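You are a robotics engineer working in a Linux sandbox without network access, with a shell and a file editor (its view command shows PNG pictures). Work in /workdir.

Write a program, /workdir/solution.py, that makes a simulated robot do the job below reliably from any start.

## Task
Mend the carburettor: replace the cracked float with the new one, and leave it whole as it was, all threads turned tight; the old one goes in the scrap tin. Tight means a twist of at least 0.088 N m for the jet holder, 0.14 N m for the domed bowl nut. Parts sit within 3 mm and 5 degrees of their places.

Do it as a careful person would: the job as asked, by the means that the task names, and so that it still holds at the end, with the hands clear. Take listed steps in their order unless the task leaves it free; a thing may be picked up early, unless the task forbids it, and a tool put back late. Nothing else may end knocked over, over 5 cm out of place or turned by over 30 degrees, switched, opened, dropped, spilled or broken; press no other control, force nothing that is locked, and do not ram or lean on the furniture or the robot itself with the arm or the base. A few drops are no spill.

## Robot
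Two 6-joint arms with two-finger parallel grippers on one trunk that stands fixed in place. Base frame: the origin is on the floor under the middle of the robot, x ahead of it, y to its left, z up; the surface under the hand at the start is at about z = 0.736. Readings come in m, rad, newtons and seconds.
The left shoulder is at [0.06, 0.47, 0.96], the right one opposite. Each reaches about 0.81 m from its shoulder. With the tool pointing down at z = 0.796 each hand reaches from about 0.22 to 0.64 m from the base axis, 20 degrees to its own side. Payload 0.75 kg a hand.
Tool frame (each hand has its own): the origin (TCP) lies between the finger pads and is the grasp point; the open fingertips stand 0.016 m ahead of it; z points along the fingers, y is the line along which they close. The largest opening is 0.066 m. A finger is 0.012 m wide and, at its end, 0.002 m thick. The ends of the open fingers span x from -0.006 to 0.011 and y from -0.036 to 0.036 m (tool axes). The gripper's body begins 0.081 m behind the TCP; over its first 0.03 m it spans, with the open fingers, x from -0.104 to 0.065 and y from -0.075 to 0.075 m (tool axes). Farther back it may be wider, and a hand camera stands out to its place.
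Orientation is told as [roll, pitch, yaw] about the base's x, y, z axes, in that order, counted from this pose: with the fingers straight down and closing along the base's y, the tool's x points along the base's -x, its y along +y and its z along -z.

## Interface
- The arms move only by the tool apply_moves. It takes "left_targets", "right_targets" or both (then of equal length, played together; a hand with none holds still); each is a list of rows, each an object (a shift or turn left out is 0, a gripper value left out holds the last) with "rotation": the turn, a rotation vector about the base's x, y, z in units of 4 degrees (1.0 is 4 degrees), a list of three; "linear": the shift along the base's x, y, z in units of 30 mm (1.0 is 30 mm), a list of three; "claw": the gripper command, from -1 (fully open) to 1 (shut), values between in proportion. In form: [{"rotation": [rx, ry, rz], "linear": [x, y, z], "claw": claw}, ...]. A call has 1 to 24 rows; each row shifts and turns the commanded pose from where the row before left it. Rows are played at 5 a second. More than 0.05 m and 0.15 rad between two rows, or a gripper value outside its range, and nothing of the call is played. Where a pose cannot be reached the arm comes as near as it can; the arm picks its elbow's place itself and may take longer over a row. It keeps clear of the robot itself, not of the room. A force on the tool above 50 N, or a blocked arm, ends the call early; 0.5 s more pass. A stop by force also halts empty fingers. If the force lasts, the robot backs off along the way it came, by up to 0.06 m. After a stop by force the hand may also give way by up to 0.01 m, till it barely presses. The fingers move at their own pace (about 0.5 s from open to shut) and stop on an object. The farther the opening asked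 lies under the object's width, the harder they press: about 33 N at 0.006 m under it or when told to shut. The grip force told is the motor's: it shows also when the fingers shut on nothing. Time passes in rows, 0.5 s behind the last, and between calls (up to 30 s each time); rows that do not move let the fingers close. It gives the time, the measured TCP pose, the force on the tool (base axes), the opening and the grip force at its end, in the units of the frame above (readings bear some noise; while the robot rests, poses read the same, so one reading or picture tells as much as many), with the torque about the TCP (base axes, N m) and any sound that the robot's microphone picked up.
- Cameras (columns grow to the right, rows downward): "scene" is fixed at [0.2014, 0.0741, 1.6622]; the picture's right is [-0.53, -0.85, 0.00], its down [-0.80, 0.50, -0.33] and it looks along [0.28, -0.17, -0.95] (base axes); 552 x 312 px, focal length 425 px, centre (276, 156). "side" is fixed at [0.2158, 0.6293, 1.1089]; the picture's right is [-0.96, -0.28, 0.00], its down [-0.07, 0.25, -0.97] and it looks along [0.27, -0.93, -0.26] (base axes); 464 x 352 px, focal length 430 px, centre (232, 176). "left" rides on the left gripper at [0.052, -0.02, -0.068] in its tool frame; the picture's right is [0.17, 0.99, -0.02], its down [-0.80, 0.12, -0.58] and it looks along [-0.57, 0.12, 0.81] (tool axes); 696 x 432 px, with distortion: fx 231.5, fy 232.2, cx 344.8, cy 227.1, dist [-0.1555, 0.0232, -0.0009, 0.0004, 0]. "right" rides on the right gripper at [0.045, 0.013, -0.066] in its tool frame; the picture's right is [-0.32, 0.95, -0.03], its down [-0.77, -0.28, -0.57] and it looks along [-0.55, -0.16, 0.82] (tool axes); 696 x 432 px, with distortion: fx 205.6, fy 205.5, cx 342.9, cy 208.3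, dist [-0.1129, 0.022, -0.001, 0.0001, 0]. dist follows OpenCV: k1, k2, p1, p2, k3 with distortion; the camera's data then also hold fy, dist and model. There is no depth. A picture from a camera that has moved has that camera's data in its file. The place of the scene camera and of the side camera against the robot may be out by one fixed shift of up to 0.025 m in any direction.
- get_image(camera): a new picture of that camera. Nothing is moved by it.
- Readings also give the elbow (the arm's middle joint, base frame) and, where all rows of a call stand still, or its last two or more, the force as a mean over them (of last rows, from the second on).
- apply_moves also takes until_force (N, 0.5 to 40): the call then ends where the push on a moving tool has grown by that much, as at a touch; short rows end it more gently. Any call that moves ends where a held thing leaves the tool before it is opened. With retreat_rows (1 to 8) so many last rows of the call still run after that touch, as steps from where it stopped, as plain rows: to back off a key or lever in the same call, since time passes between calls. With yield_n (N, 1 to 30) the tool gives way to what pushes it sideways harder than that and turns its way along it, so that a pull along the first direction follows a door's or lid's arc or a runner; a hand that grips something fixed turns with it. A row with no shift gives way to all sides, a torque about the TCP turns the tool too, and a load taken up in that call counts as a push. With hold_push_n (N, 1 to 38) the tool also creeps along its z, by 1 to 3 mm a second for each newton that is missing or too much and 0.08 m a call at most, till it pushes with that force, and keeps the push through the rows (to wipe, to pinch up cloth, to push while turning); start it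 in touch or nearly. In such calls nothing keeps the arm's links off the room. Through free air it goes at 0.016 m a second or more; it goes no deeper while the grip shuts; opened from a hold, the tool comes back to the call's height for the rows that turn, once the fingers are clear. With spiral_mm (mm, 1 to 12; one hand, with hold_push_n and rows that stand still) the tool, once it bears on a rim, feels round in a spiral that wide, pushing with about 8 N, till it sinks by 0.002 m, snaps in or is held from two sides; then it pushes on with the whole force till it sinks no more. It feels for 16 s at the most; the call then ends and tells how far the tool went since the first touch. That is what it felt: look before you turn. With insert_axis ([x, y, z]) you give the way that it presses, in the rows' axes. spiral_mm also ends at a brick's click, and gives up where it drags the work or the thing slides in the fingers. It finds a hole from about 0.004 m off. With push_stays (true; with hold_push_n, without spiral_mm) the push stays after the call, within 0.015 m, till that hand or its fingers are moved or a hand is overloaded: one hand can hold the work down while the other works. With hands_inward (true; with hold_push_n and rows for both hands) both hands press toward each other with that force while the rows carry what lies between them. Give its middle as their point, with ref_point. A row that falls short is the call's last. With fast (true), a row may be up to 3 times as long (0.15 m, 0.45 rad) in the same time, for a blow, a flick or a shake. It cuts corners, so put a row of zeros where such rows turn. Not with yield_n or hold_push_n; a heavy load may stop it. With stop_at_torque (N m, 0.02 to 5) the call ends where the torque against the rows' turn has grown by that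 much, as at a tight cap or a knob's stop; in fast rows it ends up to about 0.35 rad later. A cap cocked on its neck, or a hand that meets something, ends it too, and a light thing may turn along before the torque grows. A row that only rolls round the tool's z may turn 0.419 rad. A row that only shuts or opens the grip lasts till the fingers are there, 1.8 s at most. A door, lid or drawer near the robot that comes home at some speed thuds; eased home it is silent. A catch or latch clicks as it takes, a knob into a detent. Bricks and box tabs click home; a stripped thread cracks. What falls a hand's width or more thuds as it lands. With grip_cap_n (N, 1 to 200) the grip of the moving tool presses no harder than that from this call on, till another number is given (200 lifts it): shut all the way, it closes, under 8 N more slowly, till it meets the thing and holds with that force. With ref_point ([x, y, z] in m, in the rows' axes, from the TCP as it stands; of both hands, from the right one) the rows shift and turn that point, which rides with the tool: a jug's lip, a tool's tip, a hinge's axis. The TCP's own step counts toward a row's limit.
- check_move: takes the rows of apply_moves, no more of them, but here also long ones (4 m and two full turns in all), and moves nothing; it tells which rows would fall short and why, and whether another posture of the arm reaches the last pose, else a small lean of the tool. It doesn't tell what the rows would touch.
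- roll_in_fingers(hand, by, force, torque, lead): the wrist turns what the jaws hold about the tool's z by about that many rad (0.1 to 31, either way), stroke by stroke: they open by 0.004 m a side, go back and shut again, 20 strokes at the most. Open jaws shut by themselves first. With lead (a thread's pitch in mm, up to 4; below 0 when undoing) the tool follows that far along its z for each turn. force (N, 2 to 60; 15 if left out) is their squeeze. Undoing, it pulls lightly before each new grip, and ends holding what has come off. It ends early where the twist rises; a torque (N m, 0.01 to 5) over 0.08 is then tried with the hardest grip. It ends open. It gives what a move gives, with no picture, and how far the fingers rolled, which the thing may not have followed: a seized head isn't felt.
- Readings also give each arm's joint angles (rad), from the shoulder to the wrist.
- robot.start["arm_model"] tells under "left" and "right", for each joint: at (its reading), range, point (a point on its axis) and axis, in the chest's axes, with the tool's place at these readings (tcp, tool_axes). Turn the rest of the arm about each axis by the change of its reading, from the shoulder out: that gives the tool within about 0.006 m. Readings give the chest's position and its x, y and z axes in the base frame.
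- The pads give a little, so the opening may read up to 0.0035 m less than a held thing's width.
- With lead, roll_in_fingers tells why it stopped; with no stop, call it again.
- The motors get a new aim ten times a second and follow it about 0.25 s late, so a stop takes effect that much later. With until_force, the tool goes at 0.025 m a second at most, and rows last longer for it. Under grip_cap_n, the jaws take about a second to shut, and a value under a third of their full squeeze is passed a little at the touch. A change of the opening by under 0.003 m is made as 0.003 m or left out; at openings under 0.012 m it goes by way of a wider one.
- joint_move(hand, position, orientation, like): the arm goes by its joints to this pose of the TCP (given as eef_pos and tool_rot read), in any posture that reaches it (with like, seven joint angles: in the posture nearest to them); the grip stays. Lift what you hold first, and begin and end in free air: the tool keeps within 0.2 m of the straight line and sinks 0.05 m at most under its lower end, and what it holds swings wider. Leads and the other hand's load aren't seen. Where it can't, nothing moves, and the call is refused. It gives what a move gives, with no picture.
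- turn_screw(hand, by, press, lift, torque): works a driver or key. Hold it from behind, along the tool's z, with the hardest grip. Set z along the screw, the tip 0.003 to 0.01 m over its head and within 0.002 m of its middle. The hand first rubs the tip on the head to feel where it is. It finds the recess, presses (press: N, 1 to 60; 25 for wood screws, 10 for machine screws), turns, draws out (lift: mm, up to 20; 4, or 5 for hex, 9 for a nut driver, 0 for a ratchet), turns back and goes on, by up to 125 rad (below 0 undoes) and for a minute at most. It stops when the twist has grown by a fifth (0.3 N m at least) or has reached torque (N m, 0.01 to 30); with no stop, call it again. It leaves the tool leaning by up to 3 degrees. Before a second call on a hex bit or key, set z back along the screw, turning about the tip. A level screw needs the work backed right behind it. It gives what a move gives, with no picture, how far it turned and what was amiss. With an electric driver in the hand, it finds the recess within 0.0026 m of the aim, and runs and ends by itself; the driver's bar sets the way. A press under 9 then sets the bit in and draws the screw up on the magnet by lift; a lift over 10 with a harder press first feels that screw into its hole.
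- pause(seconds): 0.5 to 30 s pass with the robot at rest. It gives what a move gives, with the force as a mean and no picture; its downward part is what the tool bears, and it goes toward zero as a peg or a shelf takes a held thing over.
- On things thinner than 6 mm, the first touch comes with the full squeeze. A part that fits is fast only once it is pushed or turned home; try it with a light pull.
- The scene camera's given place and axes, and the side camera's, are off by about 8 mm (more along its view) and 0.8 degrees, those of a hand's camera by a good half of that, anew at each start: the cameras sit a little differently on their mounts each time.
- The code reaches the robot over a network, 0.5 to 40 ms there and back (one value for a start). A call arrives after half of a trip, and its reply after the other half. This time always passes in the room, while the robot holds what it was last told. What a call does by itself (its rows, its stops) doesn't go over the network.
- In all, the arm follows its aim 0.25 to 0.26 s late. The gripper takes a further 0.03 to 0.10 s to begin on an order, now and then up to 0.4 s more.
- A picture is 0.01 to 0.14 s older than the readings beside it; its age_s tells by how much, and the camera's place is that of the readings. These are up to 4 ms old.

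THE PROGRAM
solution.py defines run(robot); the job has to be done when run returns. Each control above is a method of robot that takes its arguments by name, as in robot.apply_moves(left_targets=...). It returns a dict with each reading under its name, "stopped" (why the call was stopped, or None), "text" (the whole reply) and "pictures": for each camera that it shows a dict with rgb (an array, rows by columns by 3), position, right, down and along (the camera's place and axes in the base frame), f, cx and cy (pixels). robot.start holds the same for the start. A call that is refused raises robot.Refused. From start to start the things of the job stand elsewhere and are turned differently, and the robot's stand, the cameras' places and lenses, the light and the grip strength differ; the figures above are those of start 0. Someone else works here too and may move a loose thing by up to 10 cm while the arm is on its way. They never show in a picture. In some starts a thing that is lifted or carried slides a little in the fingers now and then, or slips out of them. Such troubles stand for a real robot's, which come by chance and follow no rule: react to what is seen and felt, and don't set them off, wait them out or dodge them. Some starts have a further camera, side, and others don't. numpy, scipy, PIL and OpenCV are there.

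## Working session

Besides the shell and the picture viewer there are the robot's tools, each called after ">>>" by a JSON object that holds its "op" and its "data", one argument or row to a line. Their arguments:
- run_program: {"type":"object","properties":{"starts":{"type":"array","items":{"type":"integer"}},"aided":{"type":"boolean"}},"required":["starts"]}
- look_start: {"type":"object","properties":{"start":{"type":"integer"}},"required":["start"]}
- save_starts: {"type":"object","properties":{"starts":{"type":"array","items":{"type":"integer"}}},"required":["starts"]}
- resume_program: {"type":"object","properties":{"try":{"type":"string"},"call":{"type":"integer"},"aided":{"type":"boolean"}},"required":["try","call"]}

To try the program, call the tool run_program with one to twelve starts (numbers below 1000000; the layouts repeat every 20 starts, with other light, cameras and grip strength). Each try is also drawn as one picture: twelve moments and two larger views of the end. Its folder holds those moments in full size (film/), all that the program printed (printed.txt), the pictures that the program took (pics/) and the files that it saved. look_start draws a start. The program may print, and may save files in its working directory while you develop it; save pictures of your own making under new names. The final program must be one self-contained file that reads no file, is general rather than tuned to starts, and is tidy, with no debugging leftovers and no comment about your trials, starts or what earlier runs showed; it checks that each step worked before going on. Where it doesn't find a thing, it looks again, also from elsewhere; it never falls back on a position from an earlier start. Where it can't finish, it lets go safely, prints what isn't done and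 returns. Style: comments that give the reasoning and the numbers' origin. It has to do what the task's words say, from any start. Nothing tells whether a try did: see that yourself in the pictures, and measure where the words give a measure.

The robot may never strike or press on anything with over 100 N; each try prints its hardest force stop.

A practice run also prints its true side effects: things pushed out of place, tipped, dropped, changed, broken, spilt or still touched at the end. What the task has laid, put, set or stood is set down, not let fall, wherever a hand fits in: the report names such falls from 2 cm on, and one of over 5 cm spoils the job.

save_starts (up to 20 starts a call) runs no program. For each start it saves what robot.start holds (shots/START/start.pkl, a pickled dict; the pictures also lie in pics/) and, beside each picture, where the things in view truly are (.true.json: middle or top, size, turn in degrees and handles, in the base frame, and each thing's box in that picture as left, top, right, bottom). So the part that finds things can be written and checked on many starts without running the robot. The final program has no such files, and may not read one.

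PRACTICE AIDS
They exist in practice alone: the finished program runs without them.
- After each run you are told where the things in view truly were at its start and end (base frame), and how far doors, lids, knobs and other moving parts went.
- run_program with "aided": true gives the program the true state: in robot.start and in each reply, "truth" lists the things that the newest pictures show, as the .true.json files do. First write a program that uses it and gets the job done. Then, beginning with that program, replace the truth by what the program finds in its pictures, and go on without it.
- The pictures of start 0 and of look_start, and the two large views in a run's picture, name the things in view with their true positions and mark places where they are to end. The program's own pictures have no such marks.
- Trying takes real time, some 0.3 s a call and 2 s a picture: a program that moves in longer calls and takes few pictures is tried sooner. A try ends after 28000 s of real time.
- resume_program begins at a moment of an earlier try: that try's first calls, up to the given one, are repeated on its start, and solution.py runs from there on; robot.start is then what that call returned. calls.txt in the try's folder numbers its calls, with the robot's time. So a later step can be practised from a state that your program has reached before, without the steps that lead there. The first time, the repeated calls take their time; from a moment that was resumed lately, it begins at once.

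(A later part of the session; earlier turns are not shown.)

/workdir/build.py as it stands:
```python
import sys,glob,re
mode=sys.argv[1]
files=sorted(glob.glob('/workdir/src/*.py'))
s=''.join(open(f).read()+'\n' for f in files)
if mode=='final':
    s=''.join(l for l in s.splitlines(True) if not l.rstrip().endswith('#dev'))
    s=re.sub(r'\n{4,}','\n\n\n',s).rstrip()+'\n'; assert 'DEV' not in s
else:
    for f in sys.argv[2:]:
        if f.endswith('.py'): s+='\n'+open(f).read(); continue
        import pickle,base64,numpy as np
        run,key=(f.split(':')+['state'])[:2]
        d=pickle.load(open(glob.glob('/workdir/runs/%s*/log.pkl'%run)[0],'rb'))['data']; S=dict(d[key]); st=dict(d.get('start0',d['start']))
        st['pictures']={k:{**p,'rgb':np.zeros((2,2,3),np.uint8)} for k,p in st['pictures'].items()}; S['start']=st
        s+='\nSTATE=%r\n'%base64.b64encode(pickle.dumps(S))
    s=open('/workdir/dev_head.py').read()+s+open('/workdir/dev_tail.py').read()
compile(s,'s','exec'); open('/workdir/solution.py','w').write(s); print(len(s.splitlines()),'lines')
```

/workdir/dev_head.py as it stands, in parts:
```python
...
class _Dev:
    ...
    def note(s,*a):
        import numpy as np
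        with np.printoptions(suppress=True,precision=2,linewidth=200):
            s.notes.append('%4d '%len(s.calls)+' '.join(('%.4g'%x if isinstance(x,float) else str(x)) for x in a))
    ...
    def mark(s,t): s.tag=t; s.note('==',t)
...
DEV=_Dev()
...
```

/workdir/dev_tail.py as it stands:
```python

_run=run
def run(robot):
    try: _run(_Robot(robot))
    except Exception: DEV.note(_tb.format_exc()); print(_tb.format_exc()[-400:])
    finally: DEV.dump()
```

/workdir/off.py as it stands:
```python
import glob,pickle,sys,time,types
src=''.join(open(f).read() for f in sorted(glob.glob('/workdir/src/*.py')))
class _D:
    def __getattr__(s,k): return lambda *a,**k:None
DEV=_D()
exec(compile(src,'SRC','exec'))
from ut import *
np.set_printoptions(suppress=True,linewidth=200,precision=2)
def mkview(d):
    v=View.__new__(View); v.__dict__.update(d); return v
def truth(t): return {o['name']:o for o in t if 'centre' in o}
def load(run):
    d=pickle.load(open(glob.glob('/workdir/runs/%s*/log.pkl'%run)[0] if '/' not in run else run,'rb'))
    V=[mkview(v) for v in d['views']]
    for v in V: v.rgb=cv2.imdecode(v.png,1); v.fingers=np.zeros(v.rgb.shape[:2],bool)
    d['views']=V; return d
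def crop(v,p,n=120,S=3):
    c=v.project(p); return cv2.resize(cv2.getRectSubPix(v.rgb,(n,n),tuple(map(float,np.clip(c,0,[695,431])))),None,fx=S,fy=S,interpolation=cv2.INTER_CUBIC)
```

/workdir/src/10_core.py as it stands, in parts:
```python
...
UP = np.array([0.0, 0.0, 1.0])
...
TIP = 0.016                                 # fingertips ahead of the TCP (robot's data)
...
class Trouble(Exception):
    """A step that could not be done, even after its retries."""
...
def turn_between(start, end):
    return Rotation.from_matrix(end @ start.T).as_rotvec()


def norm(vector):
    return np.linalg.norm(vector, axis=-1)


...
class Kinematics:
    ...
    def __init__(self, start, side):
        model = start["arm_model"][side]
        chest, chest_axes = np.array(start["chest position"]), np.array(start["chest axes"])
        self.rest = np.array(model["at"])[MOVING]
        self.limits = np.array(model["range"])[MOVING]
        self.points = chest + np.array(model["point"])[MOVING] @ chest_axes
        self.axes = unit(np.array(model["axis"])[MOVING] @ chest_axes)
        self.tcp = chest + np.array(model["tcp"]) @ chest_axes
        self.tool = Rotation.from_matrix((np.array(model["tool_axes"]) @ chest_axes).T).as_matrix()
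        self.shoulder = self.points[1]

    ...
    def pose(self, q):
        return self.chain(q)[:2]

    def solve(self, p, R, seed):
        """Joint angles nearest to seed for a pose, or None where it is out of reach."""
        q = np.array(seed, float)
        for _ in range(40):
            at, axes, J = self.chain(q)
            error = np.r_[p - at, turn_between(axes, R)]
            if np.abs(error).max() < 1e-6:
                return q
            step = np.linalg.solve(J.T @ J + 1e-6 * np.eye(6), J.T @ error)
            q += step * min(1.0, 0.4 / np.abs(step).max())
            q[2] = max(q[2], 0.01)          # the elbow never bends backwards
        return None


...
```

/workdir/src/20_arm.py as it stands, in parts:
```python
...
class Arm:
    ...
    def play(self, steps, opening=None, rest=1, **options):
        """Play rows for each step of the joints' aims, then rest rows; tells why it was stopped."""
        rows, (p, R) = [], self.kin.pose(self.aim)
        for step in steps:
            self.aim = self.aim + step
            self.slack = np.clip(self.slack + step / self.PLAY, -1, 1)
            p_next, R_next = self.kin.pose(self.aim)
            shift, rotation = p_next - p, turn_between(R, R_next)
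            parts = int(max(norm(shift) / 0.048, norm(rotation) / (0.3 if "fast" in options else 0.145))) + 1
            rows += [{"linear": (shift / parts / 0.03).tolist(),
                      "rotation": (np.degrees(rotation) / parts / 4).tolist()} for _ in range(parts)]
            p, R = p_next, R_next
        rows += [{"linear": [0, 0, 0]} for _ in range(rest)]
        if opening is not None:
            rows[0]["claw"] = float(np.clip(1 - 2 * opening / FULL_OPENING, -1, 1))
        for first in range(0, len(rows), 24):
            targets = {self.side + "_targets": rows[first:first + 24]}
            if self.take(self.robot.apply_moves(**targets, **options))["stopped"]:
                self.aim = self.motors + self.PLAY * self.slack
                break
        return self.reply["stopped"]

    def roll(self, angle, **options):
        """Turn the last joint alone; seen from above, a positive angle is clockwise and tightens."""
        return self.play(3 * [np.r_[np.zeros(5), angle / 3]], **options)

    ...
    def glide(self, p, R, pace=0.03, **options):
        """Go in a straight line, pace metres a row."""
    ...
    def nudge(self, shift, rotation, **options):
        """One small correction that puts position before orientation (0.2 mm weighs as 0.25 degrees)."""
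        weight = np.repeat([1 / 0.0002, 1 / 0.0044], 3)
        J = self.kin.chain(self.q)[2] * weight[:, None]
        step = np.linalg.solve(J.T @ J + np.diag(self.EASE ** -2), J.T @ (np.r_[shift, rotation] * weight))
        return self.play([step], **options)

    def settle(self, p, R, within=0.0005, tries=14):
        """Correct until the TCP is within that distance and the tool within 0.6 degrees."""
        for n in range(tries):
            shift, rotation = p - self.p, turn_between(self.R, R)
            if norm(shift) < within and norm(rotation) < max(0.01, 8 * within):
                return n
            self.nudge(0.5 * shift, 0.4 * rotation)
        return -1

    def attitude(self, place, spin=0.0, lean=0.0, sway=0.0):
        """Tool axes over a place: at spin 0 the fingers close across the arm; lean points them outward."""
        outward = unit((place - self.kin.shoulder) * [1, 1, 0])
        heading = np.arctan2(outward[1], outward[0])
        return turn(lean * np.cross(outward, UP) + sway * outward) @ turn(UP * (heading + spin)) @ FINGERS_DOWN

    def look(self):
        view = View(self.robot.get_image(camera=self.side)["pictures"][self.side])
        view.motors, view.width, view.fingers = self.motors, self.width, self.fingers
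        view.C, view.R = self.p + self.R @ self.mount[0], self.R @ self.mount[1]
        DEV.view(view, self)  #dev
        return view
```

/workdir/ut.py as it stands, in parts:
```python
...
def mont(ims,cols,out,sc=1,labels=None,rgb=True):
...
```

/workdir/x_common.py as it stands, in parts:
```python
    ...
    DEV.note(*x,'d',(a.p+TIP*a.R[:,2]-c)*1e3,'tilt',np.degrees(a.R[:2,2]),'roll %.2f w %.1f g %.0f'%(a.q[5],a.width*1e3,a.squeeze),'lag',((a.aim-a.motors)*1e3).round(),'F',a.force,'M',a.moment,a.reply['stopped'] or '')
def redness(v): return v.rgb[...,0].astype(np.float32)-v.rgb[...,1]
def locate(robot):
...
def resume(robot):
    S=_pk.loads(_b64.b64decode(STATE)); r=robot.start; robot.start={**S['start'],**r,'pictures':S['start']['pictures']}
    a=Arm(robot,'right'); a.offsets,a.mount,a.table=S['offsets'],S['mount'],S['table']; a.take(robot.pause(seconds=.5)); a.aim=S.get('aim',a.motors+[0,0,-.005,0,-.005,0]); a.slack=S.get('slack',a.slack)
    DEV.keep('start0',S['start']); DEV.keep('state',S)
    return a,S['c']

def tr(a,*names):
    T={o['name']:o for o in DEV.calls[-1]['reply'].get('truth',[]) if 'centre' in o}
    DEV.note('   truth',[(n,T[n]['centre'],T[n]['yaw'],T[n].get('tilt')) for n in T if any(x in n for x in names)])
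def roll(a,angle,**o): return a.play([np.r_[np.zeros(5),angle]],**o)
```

```bash
cd /workdir && python3 - <<'EOF'
s=open('/workdir/src/20_arm.py').read()
a=s.index('    def settle(self'); b=s.index('    def attitude(self')
s=s[:a]+'''    def settle(self, p, R, within=0.0005, height=0.0015, tries=20):
        """Correct until the TCP is that near sideways and in height, and the tool within 0.6 degrees."""
        for n in range(tries):
            shift, rotation = p - self.p, turn_between(self.R, R)
            if norm(shift[:2]) < within and abs(shift[2]) < max(height, within) and norm(rotation) < max(0.01, 8 * within):
                return n
            self.nudge(0.5 * shift, 0.4 * rotation)
        return -1

'''+s[b:]
open('/workdir/src/20_arm.py','w').write(s)
s=open('/workdir/x_common.py').read()
a=s.index('def st('); b=s.index('def redness')
s=s[:a]+'''def f1(v,k=1,n=1): return '['+' '.join('%.*f'%(n,x*k) for x in v)+']'
def st(a,c,*x):
    DEV.note(*x,'d',f1(a.p+TIP*a.R[:,2]-c,1e3),'t',f1(a.R[:2,2],57.3),'w %.1f g %.0f'%(a.width*1e3,a.squeeze),'lead',f1(a.kin.pose(a.aim)[0]-a.kin.pose(a.motors)[0],1e3,0),'F',f1(a.force),'Mz %.2f l6 %.0f'%(a.moment[2],1e3*(a.aim[5]-a.motors[5])),(a.reply['stopped'] or '')[30:70],a.reply.get('sound',''))
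'''+s[b:]
s+='''
def lower(a,p,R,push=5,step=.002,log=True):
    for i in range(40):
        e=p-a.p
        if e[2]>-.0005 or a.force[2]>push: break
        a.nudge(np.r_[.5*e[:2],max(.7*e[2],-step)],.4*turn_between(a.R,R))
        if log: st(a,p-TIP*UP,'  low')
def rise(a,h,R,step=.003):
    p=a.p+UP*h
    for i in range(40):
        e=p-a.p
        if e[2]<0: break
        a.nudge(np.r_[.5*e[:2],step],.4*turn_between(a.R,R))
def go(a,p,R,z):
    a.glide(np.r_[a.p[:2],z],a.R,pace=.015); a.glide(np.r_[p[:2],z],R,pace=.02); a.glide(p,R,pace=.015); return a.settle(p,R)
def around(a,c,h=.05,spins=(2.2,.7,-.8,-2.3),lean=0):
    W=[]
    for spin in spins:
        R=a.attitude(c,spin,lean); p=c-R[:,2]*h; a.glide(p,R); a.settle(p,R,.003); a.play([],rest=3); W.append(a.look())
    return W
'''
s=s.replace("T[n]['centre'],T[n]['yaw']","T[n]['centre'],T[n]['size'],T[n]['yaw']")
open('/workdir/x_common.py','w').write(s)
EOF
cat > x1.py <<'EOF'
def run(robot):
    a,c=resume(robot); R=a.attitude(c); Z=c[2]+.05; B=a.table+.008
    a.play([],opening=0,grip_cap_n=15,rest=3)
    n=np.array([.40,-.38,B]); Rn=a.attitude(n); go(a,n+UP*(TIP+.012),Rn,Z); a.look(); lower(a,n+UP*(TIP-.01),Rn,8); a.look()
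    a.play([],opening=.03,rest=2); st(a,n,'released'); rise(a,.02,Rn); a.look(); tr(a,'nut')
    DEV.mark('washer'); go(a,c+UP*(TIP+.018),R,Z); a.look(); lower(a,c+UP*(TIP-.001),R,log=False); st(a,c,'down',a.settle(c+UP*(TIP-.001),R,height=.0006)); a.look()
    a.play([],opening=0,grip_cap_n=10,rest=3); st(a,c,'grip'); a.look(); rise(a,.018,R); st(a,c,'up'); a.look(); tr(a,'wash')
    n=np.array([.35,-.38,B]); Rn=a.attitude(n); go(a,n+UP*(TIP+.012),Rn,Z); lower(a,n+UP*(TIP-.01),Rn,4,log=False); a.play([],opening=.032,rest=2); st(a,n,'released'); rise(a,.02,Rn); a.look(); tr(a,'wash')
    DEV.mark('bowl'); a.play([],opening=.066); go(a,c+UP*(TIP+.01),R,Z); lower(a,c+UP*(TIP-.032),R,step=.004,log=False); st(a,c,'down'); a.look()
    a.play([],opening=0,grip_cap_n=15,rest=3); st(a,c,'grip'); a.look(); rise(a,.07,R,.005); st(a,c,'up'); a.look(); tr(a,'bowl')
    n=np.array([.48,-.28,a.table]); Rn=a.attitude(n); go(a,n+UP*(TIP+.035),Rn,c[2]+.07); lower(a,n+UP*(TIP+.01),Rn,4,log=False); a.play([],opening=.066,rest=2); st(a,n,'released'); rise(a,.04,Rn); a.look(); tr(a,'bowl')
    go(a,c+UP*.05,R,Z); DEV.mark('inside'); around(a,c,.035); tr(a,''); around(a,c-UP*.02,.06,(2.9,),.6)
    DEV.data['state'].update(aim=a.aim,slack=a.slack)
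EOF
python3 build.py dev x_common.py x1.py 009
```

```text
624 lines
```

>>> {"op": "resume_program", "data": {
  "try": "011_start35",
  "call": 315,
  "aided": true
}}

```text
start 35: the program ran to its end; ended at 704 s after 283 calls; force stops 0; side effects: none; picture: runs/012_start35/film.png
truly, at the start (base frame, m): carburettor body middle [0.371, -0.155, 0.813], turned -82.0 degrees; float middle [0.346, -0.294, 0.759], turned 3.0 degrees; float bowl middle [0.371, -0.155, 0.849], turned -82.0 degrees; red fibre washer middle [0.371, -0.155, 0.874], turned -82.0 degrees; domed bowl nut middle [0.371, -0.155, 0.883], turned -82.0 degrees; scrap tin top [0.4, -0.022, 0.747], turned -106.0 degrees; scrap tin middle [0.4, -0.022, 0.755], turned -106.0 degrees; carburettor parts board middle [0.371, -0.391, 0.751], turned -94.0 degrees
truly, at the end (base frame, m): carburettor body middle [0.371, -0.156, 0.813], turned -82.0 degrees; float middle [0.337, -0.284, 0.759], turned 3.0 degrees; baffle plate middle [0.371, -0.156, 0.851], turned -82.0 degrees; float bowl middle [0.481, -0.274, 0.767], turned -102.0 degrees; red fibre washer middle [0.482, -0.273, 0.792], turned -86.0 degrees; jet holder middle [0.371, -0.156, 0.86], turned -81.0 degrees; domed bowl nut middle [0.391, -0.365, 0.758], turned -135.0 degrees; cracked float middle [0.371, -0.156, 0.836], turned -81.0 degrees; scrap tin top [0.4, -0.022, 0.747], turned -106.0 degrees; scrap tin middle [0.4, -0.022, 0.755], turned -106.0 degrees; carburettor parts board middle [0.36, -0.379, 0.751], turned -95.0 degrees; carburettor leaflet middle [0.708, -0.121, 0.876], turned -95.0 degrees
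```

```bash
cd /workdir; tail -2 runs/011*/calls.txt; cat runs/012*/notes.txt | sed 's/carburettor //g; s/  */ /g' | head -60
```

```text
314 418.2 s apply_moves
315 418.3 s get_image
 27 low d [-1.4 -0.2 20.7] t [-0.2 -0.1] w 12.9 g 15 lead [4 2 -11] F [0.7 0.1 1.0] Mz 0.01 l6 45 
 28 low d [0.7 0.4 20.7] t [0.3 0.1] w 12.9 g 15 lead [2 1 -13] F [-0.9 0.4 1.9] Mz 0.01 l6 45 
 29 low d [1.4 0.7 20.7] t [0.5 0.1] w 12.9 g 15 lead [1 1 -14] F [0.2 -0.2 2.3] Mz -0.02 l6 45 
 30 low d [2.1 0.7 19.8] t [0.7 0.2] w 12.9 g 15 lead [-0 1 -16] F [0.5 -0.2 1.8] Mz -0.02 l6 44 
 31 low d [1.6 0.7 17.2] t [0.8 0.2] w 12.9 g 15 lead [-1 0 -15] F [0.5 0.3 2.5] Mz 0.00 l6 44 
 32 low d [0.6 0.3 15.4] t [0.5 0.1] w 12.9 g 15 lead [-1 0 -15] F [0.5 -0.3 1.4] Mz 0.04 l6 44 
 33 low d [0.7 0.6 13.5] t [0.4 0.1] w 12.9 g 15 lead [-1 -0 -15] F [0.8 0.9 1.7] Mz 0.00 l6 43 
 34 low d [0.2 0.3 11.4] t [0.5 0.1] w 12.9 g 15 lead [-1 -0 -15] F [1.4 0.6 2.1] Mz 0.05 l6 43 
 35 low d [-0.3 0.2 10.3] t [0.4 0.1] w 12.9 g 15 lead [-1 -0 -16] F [-1.3 -1.2 6.5] Mz 0.01 l6 43 
 36 low d [0.0 0.2 10.0] t [0.4 0.1] w 12.9 g 15 lead [-1 -0 -18] F [-1.3 -0.8 9.5] Mz 0.00 l6 43 
 38 released d [-1.5 -0.1 -3.1] t [0.0 -0.0] w 29.7 g 0 lead [1 -0 -14] F [-1.3 0.3 3.8] Mz -0.03 l6 41 
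 50 truth [('domed bowl nut', [0.399, -0.375, 0.758], [0.013, 0.015, 0.015], -134.0, 0)]
 50 == washer
 79 down 0 d [-0.2 0.0 -0.7] t [-0.0 0.1] w 29.7 g 0 lead [-1 0 -14] F [0.4 1.5 1.6] Mz -0.01 l6 25 
 81 grip d [0.4 -0.6 -1.8] t [0.2 0.1] w 18.0 g 9 lead [-1 1 -13] F [0.2 -0.4 0.8] Mz -0.03 l6 23 
 97 up d [0.3 -0.4 17.8] t [-0.3 -0.5] w 0.0 g 26 lead [5 1 20] F [0.7 1.1 -1.9] Mz -0.01 l6 -10 
 98 truth [('red fibre washer', [0.372, -0.155, 0.874], [0.02, 0.02, 0.003], -66.0, 0)]
 122 released d [0.2 -0.7 -2.6] t [0.4 0.1] w 31.8 g 0 lead [2 -1 -2] F [-1.0 -2.8 6.3] Mz -0.03 l6 -3 
 134 truth [('red fibre washer', [0.372, -0.155, 0.874], [0.02, 0.02, 0.003], -66.0, 0)]
 134 == bowl
 160 down d [-0.3 0.1 -32.3] t [0.2 0.2] w 66.0 g 0 lead [3 -2 1] F [0.3 0.2 1.3] Mz 0.01 l6 -3 
 162 grip d [-0.1 -0.5 -33.5] t [0.2 0.2] w 53.4 g 16 lead [3 -1 2] F [0.2 0.5 1.6] Mz -0.02 l6 -2 
 181 up d [-0.5 -1.0 38.4] t [-0.1 -0.1] w 53.4 g 16 lead [4 2 20] F [0.5 1.0 -2.6] Mz -0.02 l6 -5 
 182 truth [('float bowl', [0.37, -0.156, 0.921], [0.055, 0.055, 0.048], -81.0, 1), ('domed bowl nut', [0.391, -0.365, 0.758], [0.013, 0.015, 0.015], -135.0, 0)]
 212 released d [0.7 -0.0 12.9] t [0.4 0.0] w 66.0 g 0 lead [3 -2 2] F [0.9 0.5 1.5] Mz 0.01 l6 -7 
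 233 truth [('float bowl', [0.481, -0.274, 0.767], [0.055, 0.055, 0.048], -102.0, 0), ('domed bowl nut', [0.391, -0.365, 0.758], [0.013, 0.015, 0.015], -135.0, 0)]
 245 == inside
 260 truth [('body', [0.371, -0.156, 0.813], [0.105, 0.096, 0.14], -82.0, 0), ('float', [0.337, -0.284, 0.759], [0.044, 0.044, 0.016], 3.0, 0), ('baffle plate', [0.371, -0.156, 0.851], [0.036, 0.036, 0.01], -82.0, 0), ('float bowl', [0.481, -0.274, 0.767], [0.055, 0.055, 0.048], -102.0, 0), ('red fibre washer', [0.482, -0.273, 0.792], [0.02, 0.02, 0.003], -86.0, 0), ('jet holder', [0.371, -0.156, 0.86], [0.016, 0.019, 0.009], -81.0, 0), ('domed bowl nut', [0.391, -0.365, 0.758], [0.013, 0.015, 0.015], -135.0, 0), ('cracked float', [0.371, -0.156, 0.836], [0.044, 0.044, 0.016], -81.0, 0), ('scrap tin', [0.4, -0.022, 0.755], [0.101, 0.091, 0.024], -106.0, 0), ('parts board', [0.36, -0.379, 0.751], [0.21, 0.162, 0.015], -95.0, 0), ('leaflet', [0.708, -0.121, 0.876], [0.42, 0.193, 0.265], -95.0, 0)]
```

```bash
cd /workdir && cat > t_v.py <<'EOF'
from off import *
d=load(sys.argv[1]); V=d['views']; c=d['data']['state']['c']
mont([crop(v,v.p+TIP*v.Rt[:,2] if v.tag!='inside' else c-UP*.02,130,2.3) for v in V if v.call not in(50,134,233)],5,'/tmp/a.png',labels=['%d %s'%(v.call,v.tag) for v in V if v.call not in(50,134,233)])
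for i in list(range(49,56))+list(range(80,90)):
    k=d['calls'][i]
    if 'p' in k: print(i,((k['p']+TIP*k['R'][:,2]-c)*1e3).round(1),k['w'],k['f'],k['reply']['stopped'])
EOF
python3 t_v.py 012
```

```text
50 [  30.7 -219.9   33.3] 0.0297 [-0.6  0.2 -3.6] None
51 [-0.5  1.4 31.6] 0.0297 [-4.1 -3.  -0.4] None
52 [-0.9  0.  19.9] 0.0297 [1.5 2.3 1.4] None
53 [-0.1 -0.6 19.1] 0.0297 [0.8 0.6 1.7] None
54 [-0.1 -0.6 19.1] 0.0297 [-0.4  0.6  1.4] None
55 [ 0.4 -0.9 18.7] 0.0297 [0.4 0.7 2.2] None
80 [ 0.4 -0.6 -1.8] 0.018 [ 0.2 -0.4  0.8] None
82 [-0.5 -1.4 -2. ] 0.018 [-3.  -2.8  0.2] None
83 [-0.6 -0.4  0.8] 0.0051 [1.3 1.4 1.9] stopped in row 2 (right hand): the held thing left the tool; the commanded pose is now the measured one
84 [-0.6 -0.4  0.8] 0.0051 [-0.9 -1.1 -0.5] None
85 [-0.8 -0.6  1. ] 0.0051 [ 0.4  1.7 -4.9] None
86 [-1.7 -1.4  2.5] 0.0051 [ 0.2  0.5 -1.4] None
87 [-1.7 -1.9  4.4] 0.0051 [-1.4 -1.1 -7.4] None
88 [-1.7 -1.9  4.5] 0.0051 [-2.5 -0.5 -7.8] None
89 [ 1.4 -0.4  9. ] 0.0 [ 1.9  0.6 -1.8] stopped in row 2 (right hand): the held thing left the tool; the commanded pose is now the measured one
```

View /tmp/a.png

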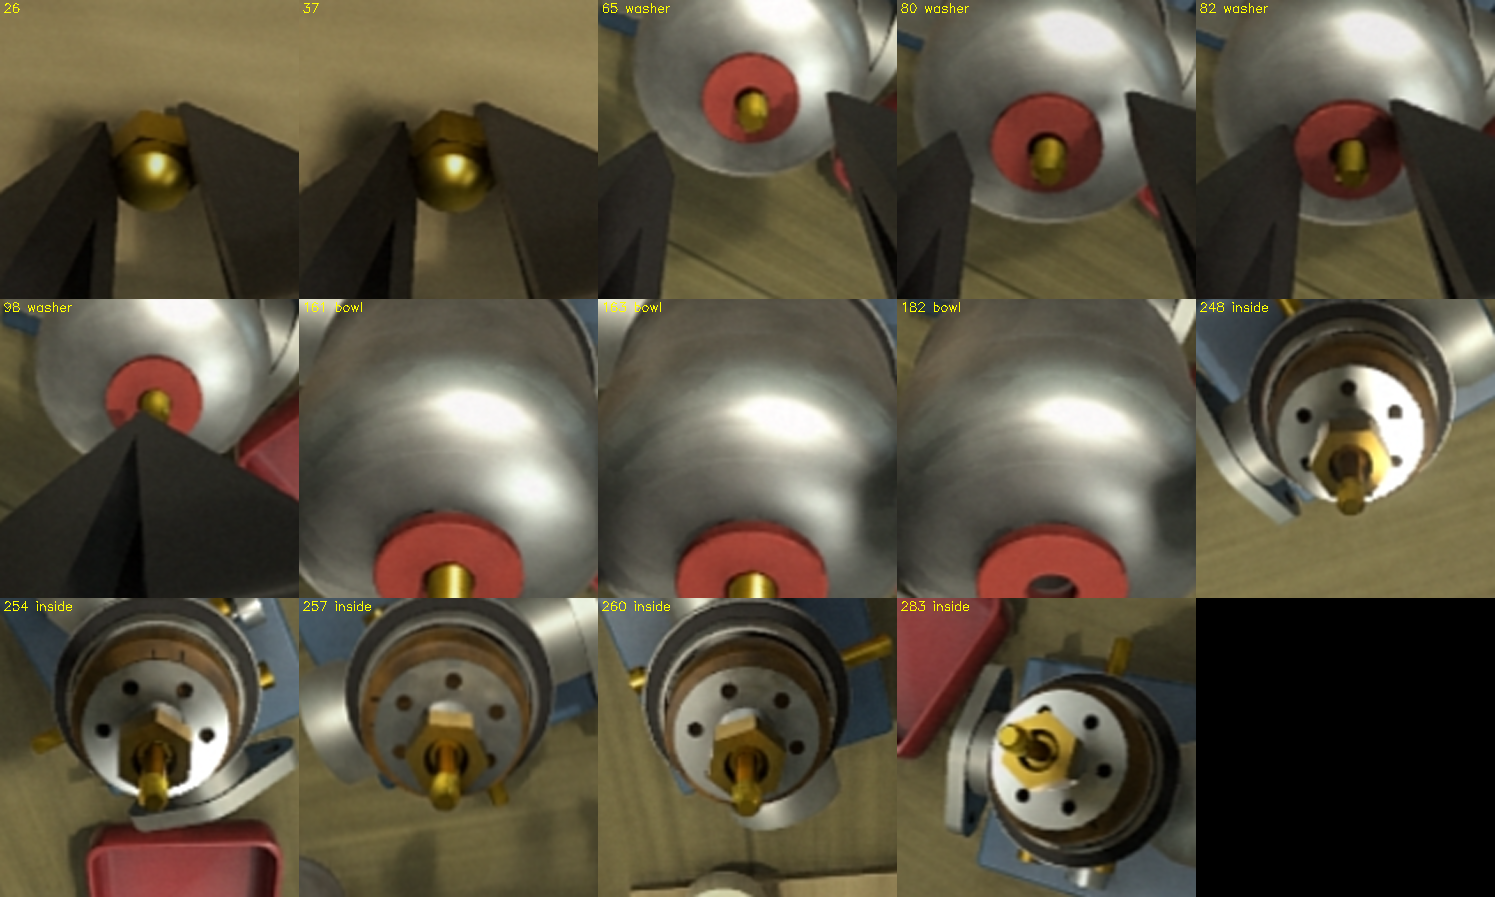

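```bash
cd /workdir && sed -i 's/self.aim = self.motors + self.PLAY \* self.slack/self.aim, self.slack = self.motors, np.zeros(6)     # a stop makes the measured pose the aim/' src/20_arm.py && sed -i "s/T\[n\]\['size'\],//" x_common.py && cat > x1.py <<'EOF'
TIP=.0135
def run(robot):
    a,c=resume(robot); R=a.attitude(c); Z=c[2]+.05; T=a.table; dz=c[2]-.8742
    at=lambda z: np.r_[c[:2],z+dz]
    j=at(.8555); R3=a.attitude(c,-2.8)
    a.glide(c+UP*.06,R,opening=.032); go(a,j+UP*(TIP+.015),R3,Z); up=0
    for i in range(9):
        p=j+UP*(.0015+min(up,.005)+TIP); a.settle(p,R3,.001,.001)
        a.play([],opening=0,rest=3,grip_cap_n=30 if i==0 else 10); st(a,j,'gripped')
        a.roll(-5.236); up+=.0008; st(a,j,'rolled'); a.look(); tr(a,'jet','body')
        if i<8: a.play([],opening=.032,rest=2); a.roll(5.236,fast=True)
    Rj=a.R.copy(); rise(a,.035,Rj); st(a,j,'up'); a.look(); a.roll(2.4)
    n=np.array([.26,-.24,T]); Rn=a.attitude(n); go(a,n+UP*(TIP+.012),Rn,Z); lower(a,n+UP*(TIP-.01),Rn,4,log=False); st(a,n,'set'); a.play([],opening=.032,rest=2); rise(a,.02,Rn); a.look(); tr(a,'jet')
    DEV.mark('baffle'); go(a,c+UP*.035,R,Z); around(a,c,.025,(1.5,-1.5,0)); j=at(.846)
    a.play([],opening=.028); lower(a,j+UP*TIP,R,4,log=False); st(a,j,'down'); a.look()
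    a.play([],opening=0,grip_cap_n=15,rest=3); st(a,j,'grip'); rise(a,.045,R); st(a,j,'up'); a.look(); tr(a,'baff')
    n=np.array([.26,-.18,T]); Rn=a.attitude(n); go(a,n+UP*(TIP+.015),Rn,Z); lower(a,n+UP*(TIP-.01),Rn,4,log=False); st(a,n,'set'); a.play([],opening=.032,rest=2); rise(a,.02,Rn); a.look(); tr(a,'baff')
    DEV.mark('float'); a.play([],opening=.058); go(a,c+UP*.025,R,Z); a.look(); j=at(.828)
    lower(a,j+UP*(TIP+.003),R,4,.003,log=False); st(a,j,'down'); a.look()
    a.play([],opening=0,grip_cap_n=8,rest=3); st(a,j,'grip'); rise(a,.062,R); st(a,j,'up'); a.look(); tr(a,'crack')
    n=np.array([.26,-.10,T]); Rn=a.attitude(n); go(a,n+UP*(TIP+.015),Rn,Z); lower(a,n+UP*(TIP-.01),Rn,4,log=False); st(a,n,'set'); a.play([],opening=.058,rest=2); rise(a,.02,Rn); a.look(); tr(a,'crack')
    go(a,c+UP*.035,R,Z); DEV.mark('inside'); around(a,c,.025,(1.5,-1.5,0)); around(a,c-UP*.03,.06,(0,),-.6);  go(a,c+UP*.035,R,Z); tr(a,'body')
    DEV.data['state'].update(aim=a.aim,slack=a.slack)
EOF
python3 build.py dev x_common.py x1.py 012; tail -1 runs/012*/calls.txt
```

```text
634 lines
598 704.0 s get_image
```

>>> {"op": "resume_program", "data": {
  "try": "012_start35",
  "call": 598,
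  "aided": true
}}

```text
start 35: the program ran to its end; ended at 1293 s after 516 calls; force stops 11, the hardest at 73 N; side effects: none; picture: runs/013_start35/film.png
truly, at the start (base frame, m): carburettor body middle [0.371, -0.155, 0.813], turned -82.0 degrees; float middle [0.346, -0.294, 0.759], turned 3.0 degrees; float bowl middle [0.371, -0.155, 0.849], turned -82.0 degrees; red fibre washer middle [0.371, -0.155, 0.874], turned -82.0 degrees; domed bowl nut middle [0.371, -0.155, 0.883], turned -82.0 degrees; scrap tin top [0.4, -0.022, 0.747], turned -106.0 degrees; scrap tin middle [0.4, -0.022, 0.755], turned -106.0 degrees; carburettor parts board middle [0.371, -0.391, 0.751], turned -94.0 degrees
truly, at the end (base frame, m): carburettor body middle [0.23, -0.245, 0.813], turned -43.0 degrees; float middle [0.331, -0.35, 0.759], turned -17.0 degrees; baffle plate middle [0.23, -0.245, 0.851], turned -43.0 degrees; float bowl middle [0.477, -0.279, 0.767], turned -95.0 degrees; red fibre washer middle [0.479, -0.276, 0.792], turned -81.0 degrees; jet holder middle [0.23, -0.245, 0.86], turned -45.0 degrees; domed bowl nut middle [0.382, -0.406, 0.758], turned -136.0 degrees; cracked float middle [0.23, -0.245, 0.836], turned -56.0 degrees; scrap tin top [0.4, -0.022, 0.747], turned -106.0 degrees; scrap tin middle [0.4, -0.022, 0.755], turned -106.0 degrees; carburettor parts board middle [0.351, -0.429, 0.751], turned -97.0 degrees; carburettor leaflet middle [0.708, -0.121, 0.876], turned -95.0 degrees
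```

```bash
cd /workdir; cat runs/013*/notes.txt | sed "s/carburettor //g; s/  */ /g; s/[,']//g" | grep -v gripped | head -60; sed -i '/^for i in list/,$d' t_v.py; python3 t_v.py 013
```

```text
 48 rolled d [-49.3 -108.1 262.0] t [39.0 23.0] w 0.0 g 24 lead [-318 -44 -124] F [-0.6 0.3 -3.8] Mz -0.06 l6 -5199 
 49 truth [(body [0.396 -0.24 0.813] -17.0 0)]
 74 rolled d [-41.1 92.1 484.3] t [32.3 46.5] w 0.0 g 0 lead [-321 -222 -403] F [-1.7 -2.2 -0.4] Mz -0.15 l6 -392 
 75 truth [(body [0.396 -0.24 0.813] -17.0 0)]
 100 rolled d [-84.7 55.6 408.0] t [1.1 48.9] w 0.0 g 5 lead [-44 -520 -387] F [1.1 2.2 0.6] Mz -0.10 l6 -312 
 101 truth [(body [0.396 -0.24 0.813] -17.0 0) (jet holder [0.396 -0.24 0.86] -20.0 0)]
 126 rolled d [5.3 3.2 5.3] t [8.6 25.0] w 0.0 g 3 lead [1 -0 1] F [-0.2 0.1 0.7] Mz -0.02 l6 24 
 127 truth [(body [0.229 -0.249 0.813] -48.0 0)]
 147 rolled d [0.5 0.7 -0.1] t [0.5 0.3] w 0.0 g 6 lead [1 0 6] F [3.2 2.2 -0.4] Mz -0.02 l6 24 
 148 truth [(body [0.229 -0.249 0.813] -48.0 0)]
 169 rolled d [-0.1 0.5 5.5] t [0.2 0.1] w 0.0 g 6 lead [3 2 12] F [1.1 1.0 -1.5] Mz -0.01 l6 26 
 170 truth [(body [0.229 -0.249 0.813] -48.0 0)]
 178 rolled d [-1.1 -1.6 1.9] t [0.1 0.1] w 0.0 g 6 lead [2 1 11] F [1.9 1.7 -1.9] Mz -0.01 l6 20 
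 179 truth [(body [0.229 -0.249 0.813] -48.0 0)]
 189 rolled d [0.0 0.6 3.4] t [0.4 0.4] w 0.0 g 4 lead [3 2 12] F [0.2 0.7 -1.7] Mz 0.01 l6 22 
 190 truth [(body [0.229 -0.249 0.813] -48.0 0)]
 197 rolled d [-0.5 -0.8 2.1] t [0.3 0.4] w 0.0 g 6 lead [2 1 11] F [2.3 2.6 0.0] Mz -0.01 l6 22 
 198 truth [(body [0.229 -0.249 0.813] -48.0 0)]
 212 up d [-0.2 -0.5 39.0] t [0.3 0.2] w 0.0 g 6 lead [2 1 16] F [-0.6 -0.5 -2.8] Mz 0.03 l6 19 
 237 set d [22.0 16.9 49.6] t [7.5 8.1] w 0.0 g 0 lead [-10 -8 -18] F [2.4 -3.8 26.2] Mz 0.12 l6 7 
 255 truth [(jet holder [0.23 -0.244 0.86] -45.0 0)]
 255 == baffle
 311 down d [0.3 -0.1 0.2] t [0.0 0.1] w 29.1 g 0 lead [-1 -3 -2] F [-0.1 0.9 2.2] Mz -0.03 l6 -2 
 313 grip d [-0.3 -1.9 -1.6] t [-0.2 0.0] w 0.0 g 16 lead [-1 -1 -0] F [-0.8 0.1 0.6] Mz 0.00 l6 2 
 334 up d [0.2 -1.8 45.4] t [0.0 0.0] w 0.0 g 16 lead [1 1 16] F [2.1 2.1 -2.8] Mz -0.01 l6 2 
 335 truth []
 362 set d [-0.4 -1.0 6.2] t [0.1 0.2] w 0.0 g 17 lead [-0 -1 -4] F [0.1 0.5 4.5] Mz 0.05 l6 10 
 375 truth []
 375 == float
 412 down d [-0.4 -0.8 2.7] t [0.1 0.1] w 57.9 g 0 lead [-0 0 -2] F [-0.1 -0.8 0.7] Mz 0.01 l6 3 
 414 grip d [-0.5 -0.1 1.1] t [0.1 0.0] w 0.0 g 16 lead [-0 -1 -0] F [-1.3 -1.0 0.1] Mz 0.04 l6 -1 
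 441 up d [0.2 0.5 65.0] t [-0.1 -0.0] w 0.0 g 16 lead [2 1 16] F [0.4 0.4 -1.7] Mz 0.01 l6 -4 
 442 truth []
 459 set d [-0.8 -1.1 2.2] t [-0.1 -0.0] w 0.0 g 16 lead [-1 -1 -4] F [-0.3 -1.8 6.2] Mz 0.01 l6 2 
 474 truth []
 488 == inside
 516 truth [(body [0.23 -0.245 0.813] -43.0 0)]
```

View /tmp/a.png

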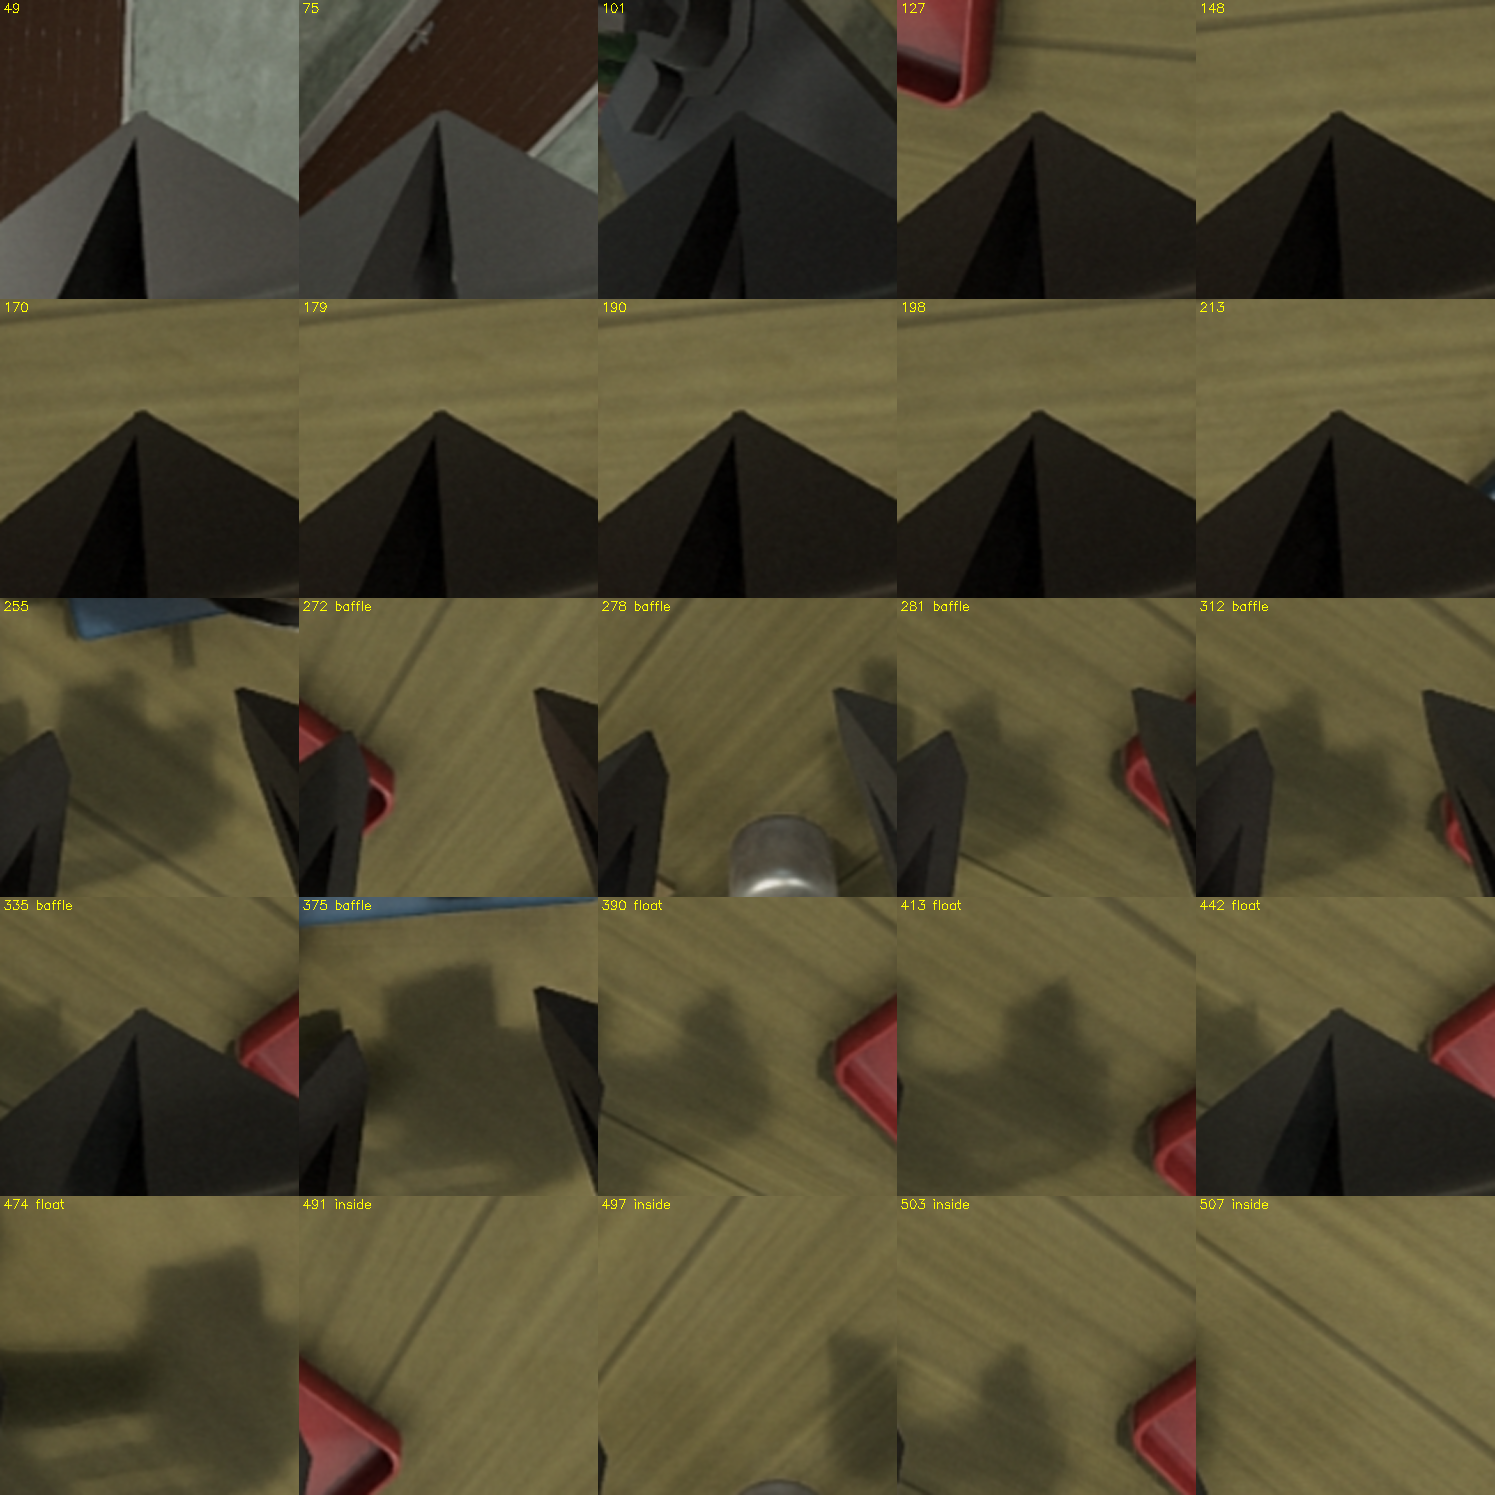

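```bash
cd /workdir && python3 - <<'EOF'
from off import *
d=load('012'); print(d['data']['state']['aim'])
for k in d['calls'][-25:-20]+d['calls'][-3:]+load('013')['calls'][:8]:
    if 'q' in k: print(k['q'],k['p'],k['reply']['stopped'],k['reply']['text'][k['reply']['text'].index('chest axes'):][68:220])
EOF
```

```text
[ 0.79 -0.06  2.33 -0.2   0.13  3.81]
[ 0.78  0.36  1.58 -0.    1.21  2.3 ] [ 0.37 -0.16  0.91] None 
[0.75 0.03 2.16 0.15 0.43 3.05] [ 0.35 -0.18  0.91] None 
[0.74 0.01 2.2  0.21 0.39 3.05] [ 0.35 -0.18  0.91] None 
[0.74 0.01 2.21 0.25 0.36 3.04] [ 0.35 -0.18  0.91] None 
[0.74 0.   2.26 0.31 0.27 3.05] [ 0.35 -0.18  0.91] None 
[0.74 0.   2.26 0.31 0.27 3.05] [ 0.35 -0.18  0.91] None 
[0.74 0.   2.26 0.31 0.27 3.06] [ 0.35 -0.18  0.91] None 
[ 0.74 -0.    2.26  0.31  0.27  3.05] [ 0.35 -0.18  0.91] None 
[ 0.73 -0.03  2.26  0.31  0.27  3.04] [ 0.35 -0.19  0.92] None 
[ 0.72 -0.03  2.26  0.3   0.27  3.04] [ 0.35 -0.19  0.92] None 
[ 0.72 -0.03  2.26  0.3   0.28  3.04] [ 0.35 -0.19  0.92] None 
[ 0.72 -0.03  2.27  0.36  0.28  3.04] [ 0.35 -0.19  0.92] None 
[0.78 0.   2.29 0.72 0.23 3.03] [ 0.33 -0.16  0.91] None 
[0.75 0.1  2.32 2.1  0.26 2.04] [ 0.35 -0.14  0.9 ] None 
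```

```bash
cd /workdir && python3 - <<'EOF'
s=open('/workdir/src/20_arm.py').read()
s=s.replace('''        rows, (p, R) = [], self.kin.pose(self.aim)
''','''        if not all(self.kin.allows(self.aim + sum(steps[:n + 1])) for n in range(len(steps))):
            raise Trouble("the %s arm would leave its joints' range" % self.side)
        rows, (p, R) = [], self.kin.pose(self.aim)
''')
s=s.replace('''                break
        return self.reply["stopped"]
''','''                break
        if np.abs(self.aim - self.motors).max() > 0.25:
            self.aim = self.motors
            raise Trouble("the %s arm did not follow its command" % self.side)
        return self.reply["stopped"]
''')
open('/workdir/src/20_arm.py','w').write(s)
s=open('/workdir/src/10_core.py').read()
s=s.replace('''    def solve(self, p, R, seed):''','''    def allows(self, q):
        """Whether these angles are in range and clear of the straight wrist, where the arm would flip."""
        return bool(np.all((q > self.limits[:, 0]) & (q < self.limits[:, 1])) and q[4] > 0.15)

    def solve(self, p, R, seed):''')
open('/workdir/src/10_core.py','w').write(s)
EOF
sed -i 's/around(a,c-UP\*.03,.06,(0,),-.6)/around(a,c-UP*.03,.07,(0,),-.5)/' x1.py; python3 build.py dev x_common.py x1.py 009
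```

```text
643 lines
```

>>> {"op": "resume_program", "data": {
  "try": "012_start35",
  "call": 575,
  "aided": true
}}

```text
start 35: the program ran to its end; ended at 740 s after 38 calls; force stops 0; side effects: the hand isn't clear of carb jet; picture: runs/014_start35/film.png
truly, at the start (base frame, m): carburettor body middle [0.371, -0.155, 0.813], turned -82.0 degrees; float middle [0.346, -0.294, 0.759], turned 3.0 degrees; float bowl middle [0.371, -0.155, 0.849], turned -82.0 degrees; red fibre washer middle [0.371, -0.155, 0.874], turned -82.0 degrees; domed bowl nut middle [0.371, -0.155, 0.883], turned -82.0 degrees; scrap tin top [0.4, -0.022, 0.747], turned -106.0 degrees; scrap tin middle [0.4, -0.022, 0.755], turned -106.0 degrees; carburettor parts board middle [0.371, -0.391, 0.751], turned -94.0 degrees
truly, at the end (base frame, m): carburettor body middle [0.369, -0.155, 0.813], turned -80.0 degrees; float middle [0.337, -0.284, 0.759], turned 3.0 degrees; baffle plate middle [0.369, -0.156, 0.851], turned 172.0 degrees; float bowl middle [0.481, -0.274, 0.767], turned -102.0 degrees; red fibre washer middle [0.482, -0.273, 0.792], turned -86.0 degrees; jet holder middle [0.369, -0.155, 0.861], turned -15.0 degrees; domed bowl nut middle [0.391, -0.365, 0.758], turned -135.0 degrees; cracked float middle [0.369, -0.156, 0.836], turned -80.0 degrees; scrap tin top [0.4, -0.022, 0.747], turned -106.0 degrees; scrap tin middle [0.4, -0.022, 0.755], turned -106.0 degrees; carburettor parts board middle [0.36, -0.379, 0.751], turned -95.0 degrees; carburettor leaflet middle [0.708, -0.121, 0.876], turned -95.0 degrees
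                    ~~~~~~^^^^^^^^^^^^^^^^^
  File "solution.py", line 222, in roll
    return self.play(3 * [np.r_[np.zeros(5), angle / 3]], **options)
           ~~~~~~~~~^^^^^^^^^^^^^^^^^^^^^^^^^^^^^^^^^^^^^^^^^^^^^^^^
  File "solution.py", line 196, in play
    raise Trouble("the %s arm would leave its joints' range" % self.side)
<run_path>.Trouble: the right arm would leave its joints' range
```

```bash
cd /workdir; cat runs/014*/notes.txt | sed "s/carburettor //g; s/  */ /g; s/[,']//g" | grep -v gripped | head -60; sed -i 's/130,2.3/130,1.9/; s/,5,/,6,/' t_v.py; python3 t_v.py 014
```

```text
 21 rolled d [0.4 -0.2 1.7] t [-0.2 -1.9] w 15.3 g 33 lead [-0 0 -15] F [0.6 -0.5 12.2] Mz 0.00 l6 -46 
 22 truth [(body [0.371 -0.156 0.813] -82.0 0) (jet holder [0.371 -0.156 0.861] -146.0 0)]
 36 rolled d [-1.4 0.6 12.5] t [-2.9 0.7] w 5.1 g 32 lead [0 0 0] F [-2.2 0.4 -0.3] Mz -0.11 l6 0 : the held thing left the tool; the comm 
 37 truth [(body [0.369 -0.155 0.813] -80.0 0) (jet holder [0.369 -0.155 0.861] -15.0 0)]
 38 Traceback (most recent call last):
 File "solution.py" line 641 in run
 try: _run(_Robot(robot))
 ~~~~^^^^^^^^^^^^^^^
 File "solution.py" line 623 in run
 if i<8: a.play([]opening=.032rest=2); a.roll(5.236fast=True)
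 ~~~~~~^^^^^^^^^^^^^^^^^
 File "solution.py" line 222 in roll
 return self.play(3 * [np.r_[np.zeros(5) angle / 3]] **options)
 ~~~~~~~~~^^^^^^^^^^^^^^^^^^^^^^^^^^^^^^^^^^^^^^^^^^^^^^^^
 File "solution.py" line 196 in play
 raise Trouble("the %s arm would leave its joints range" % self.side)
<run_path>.Trouble: the right arm would leave its joints range
```

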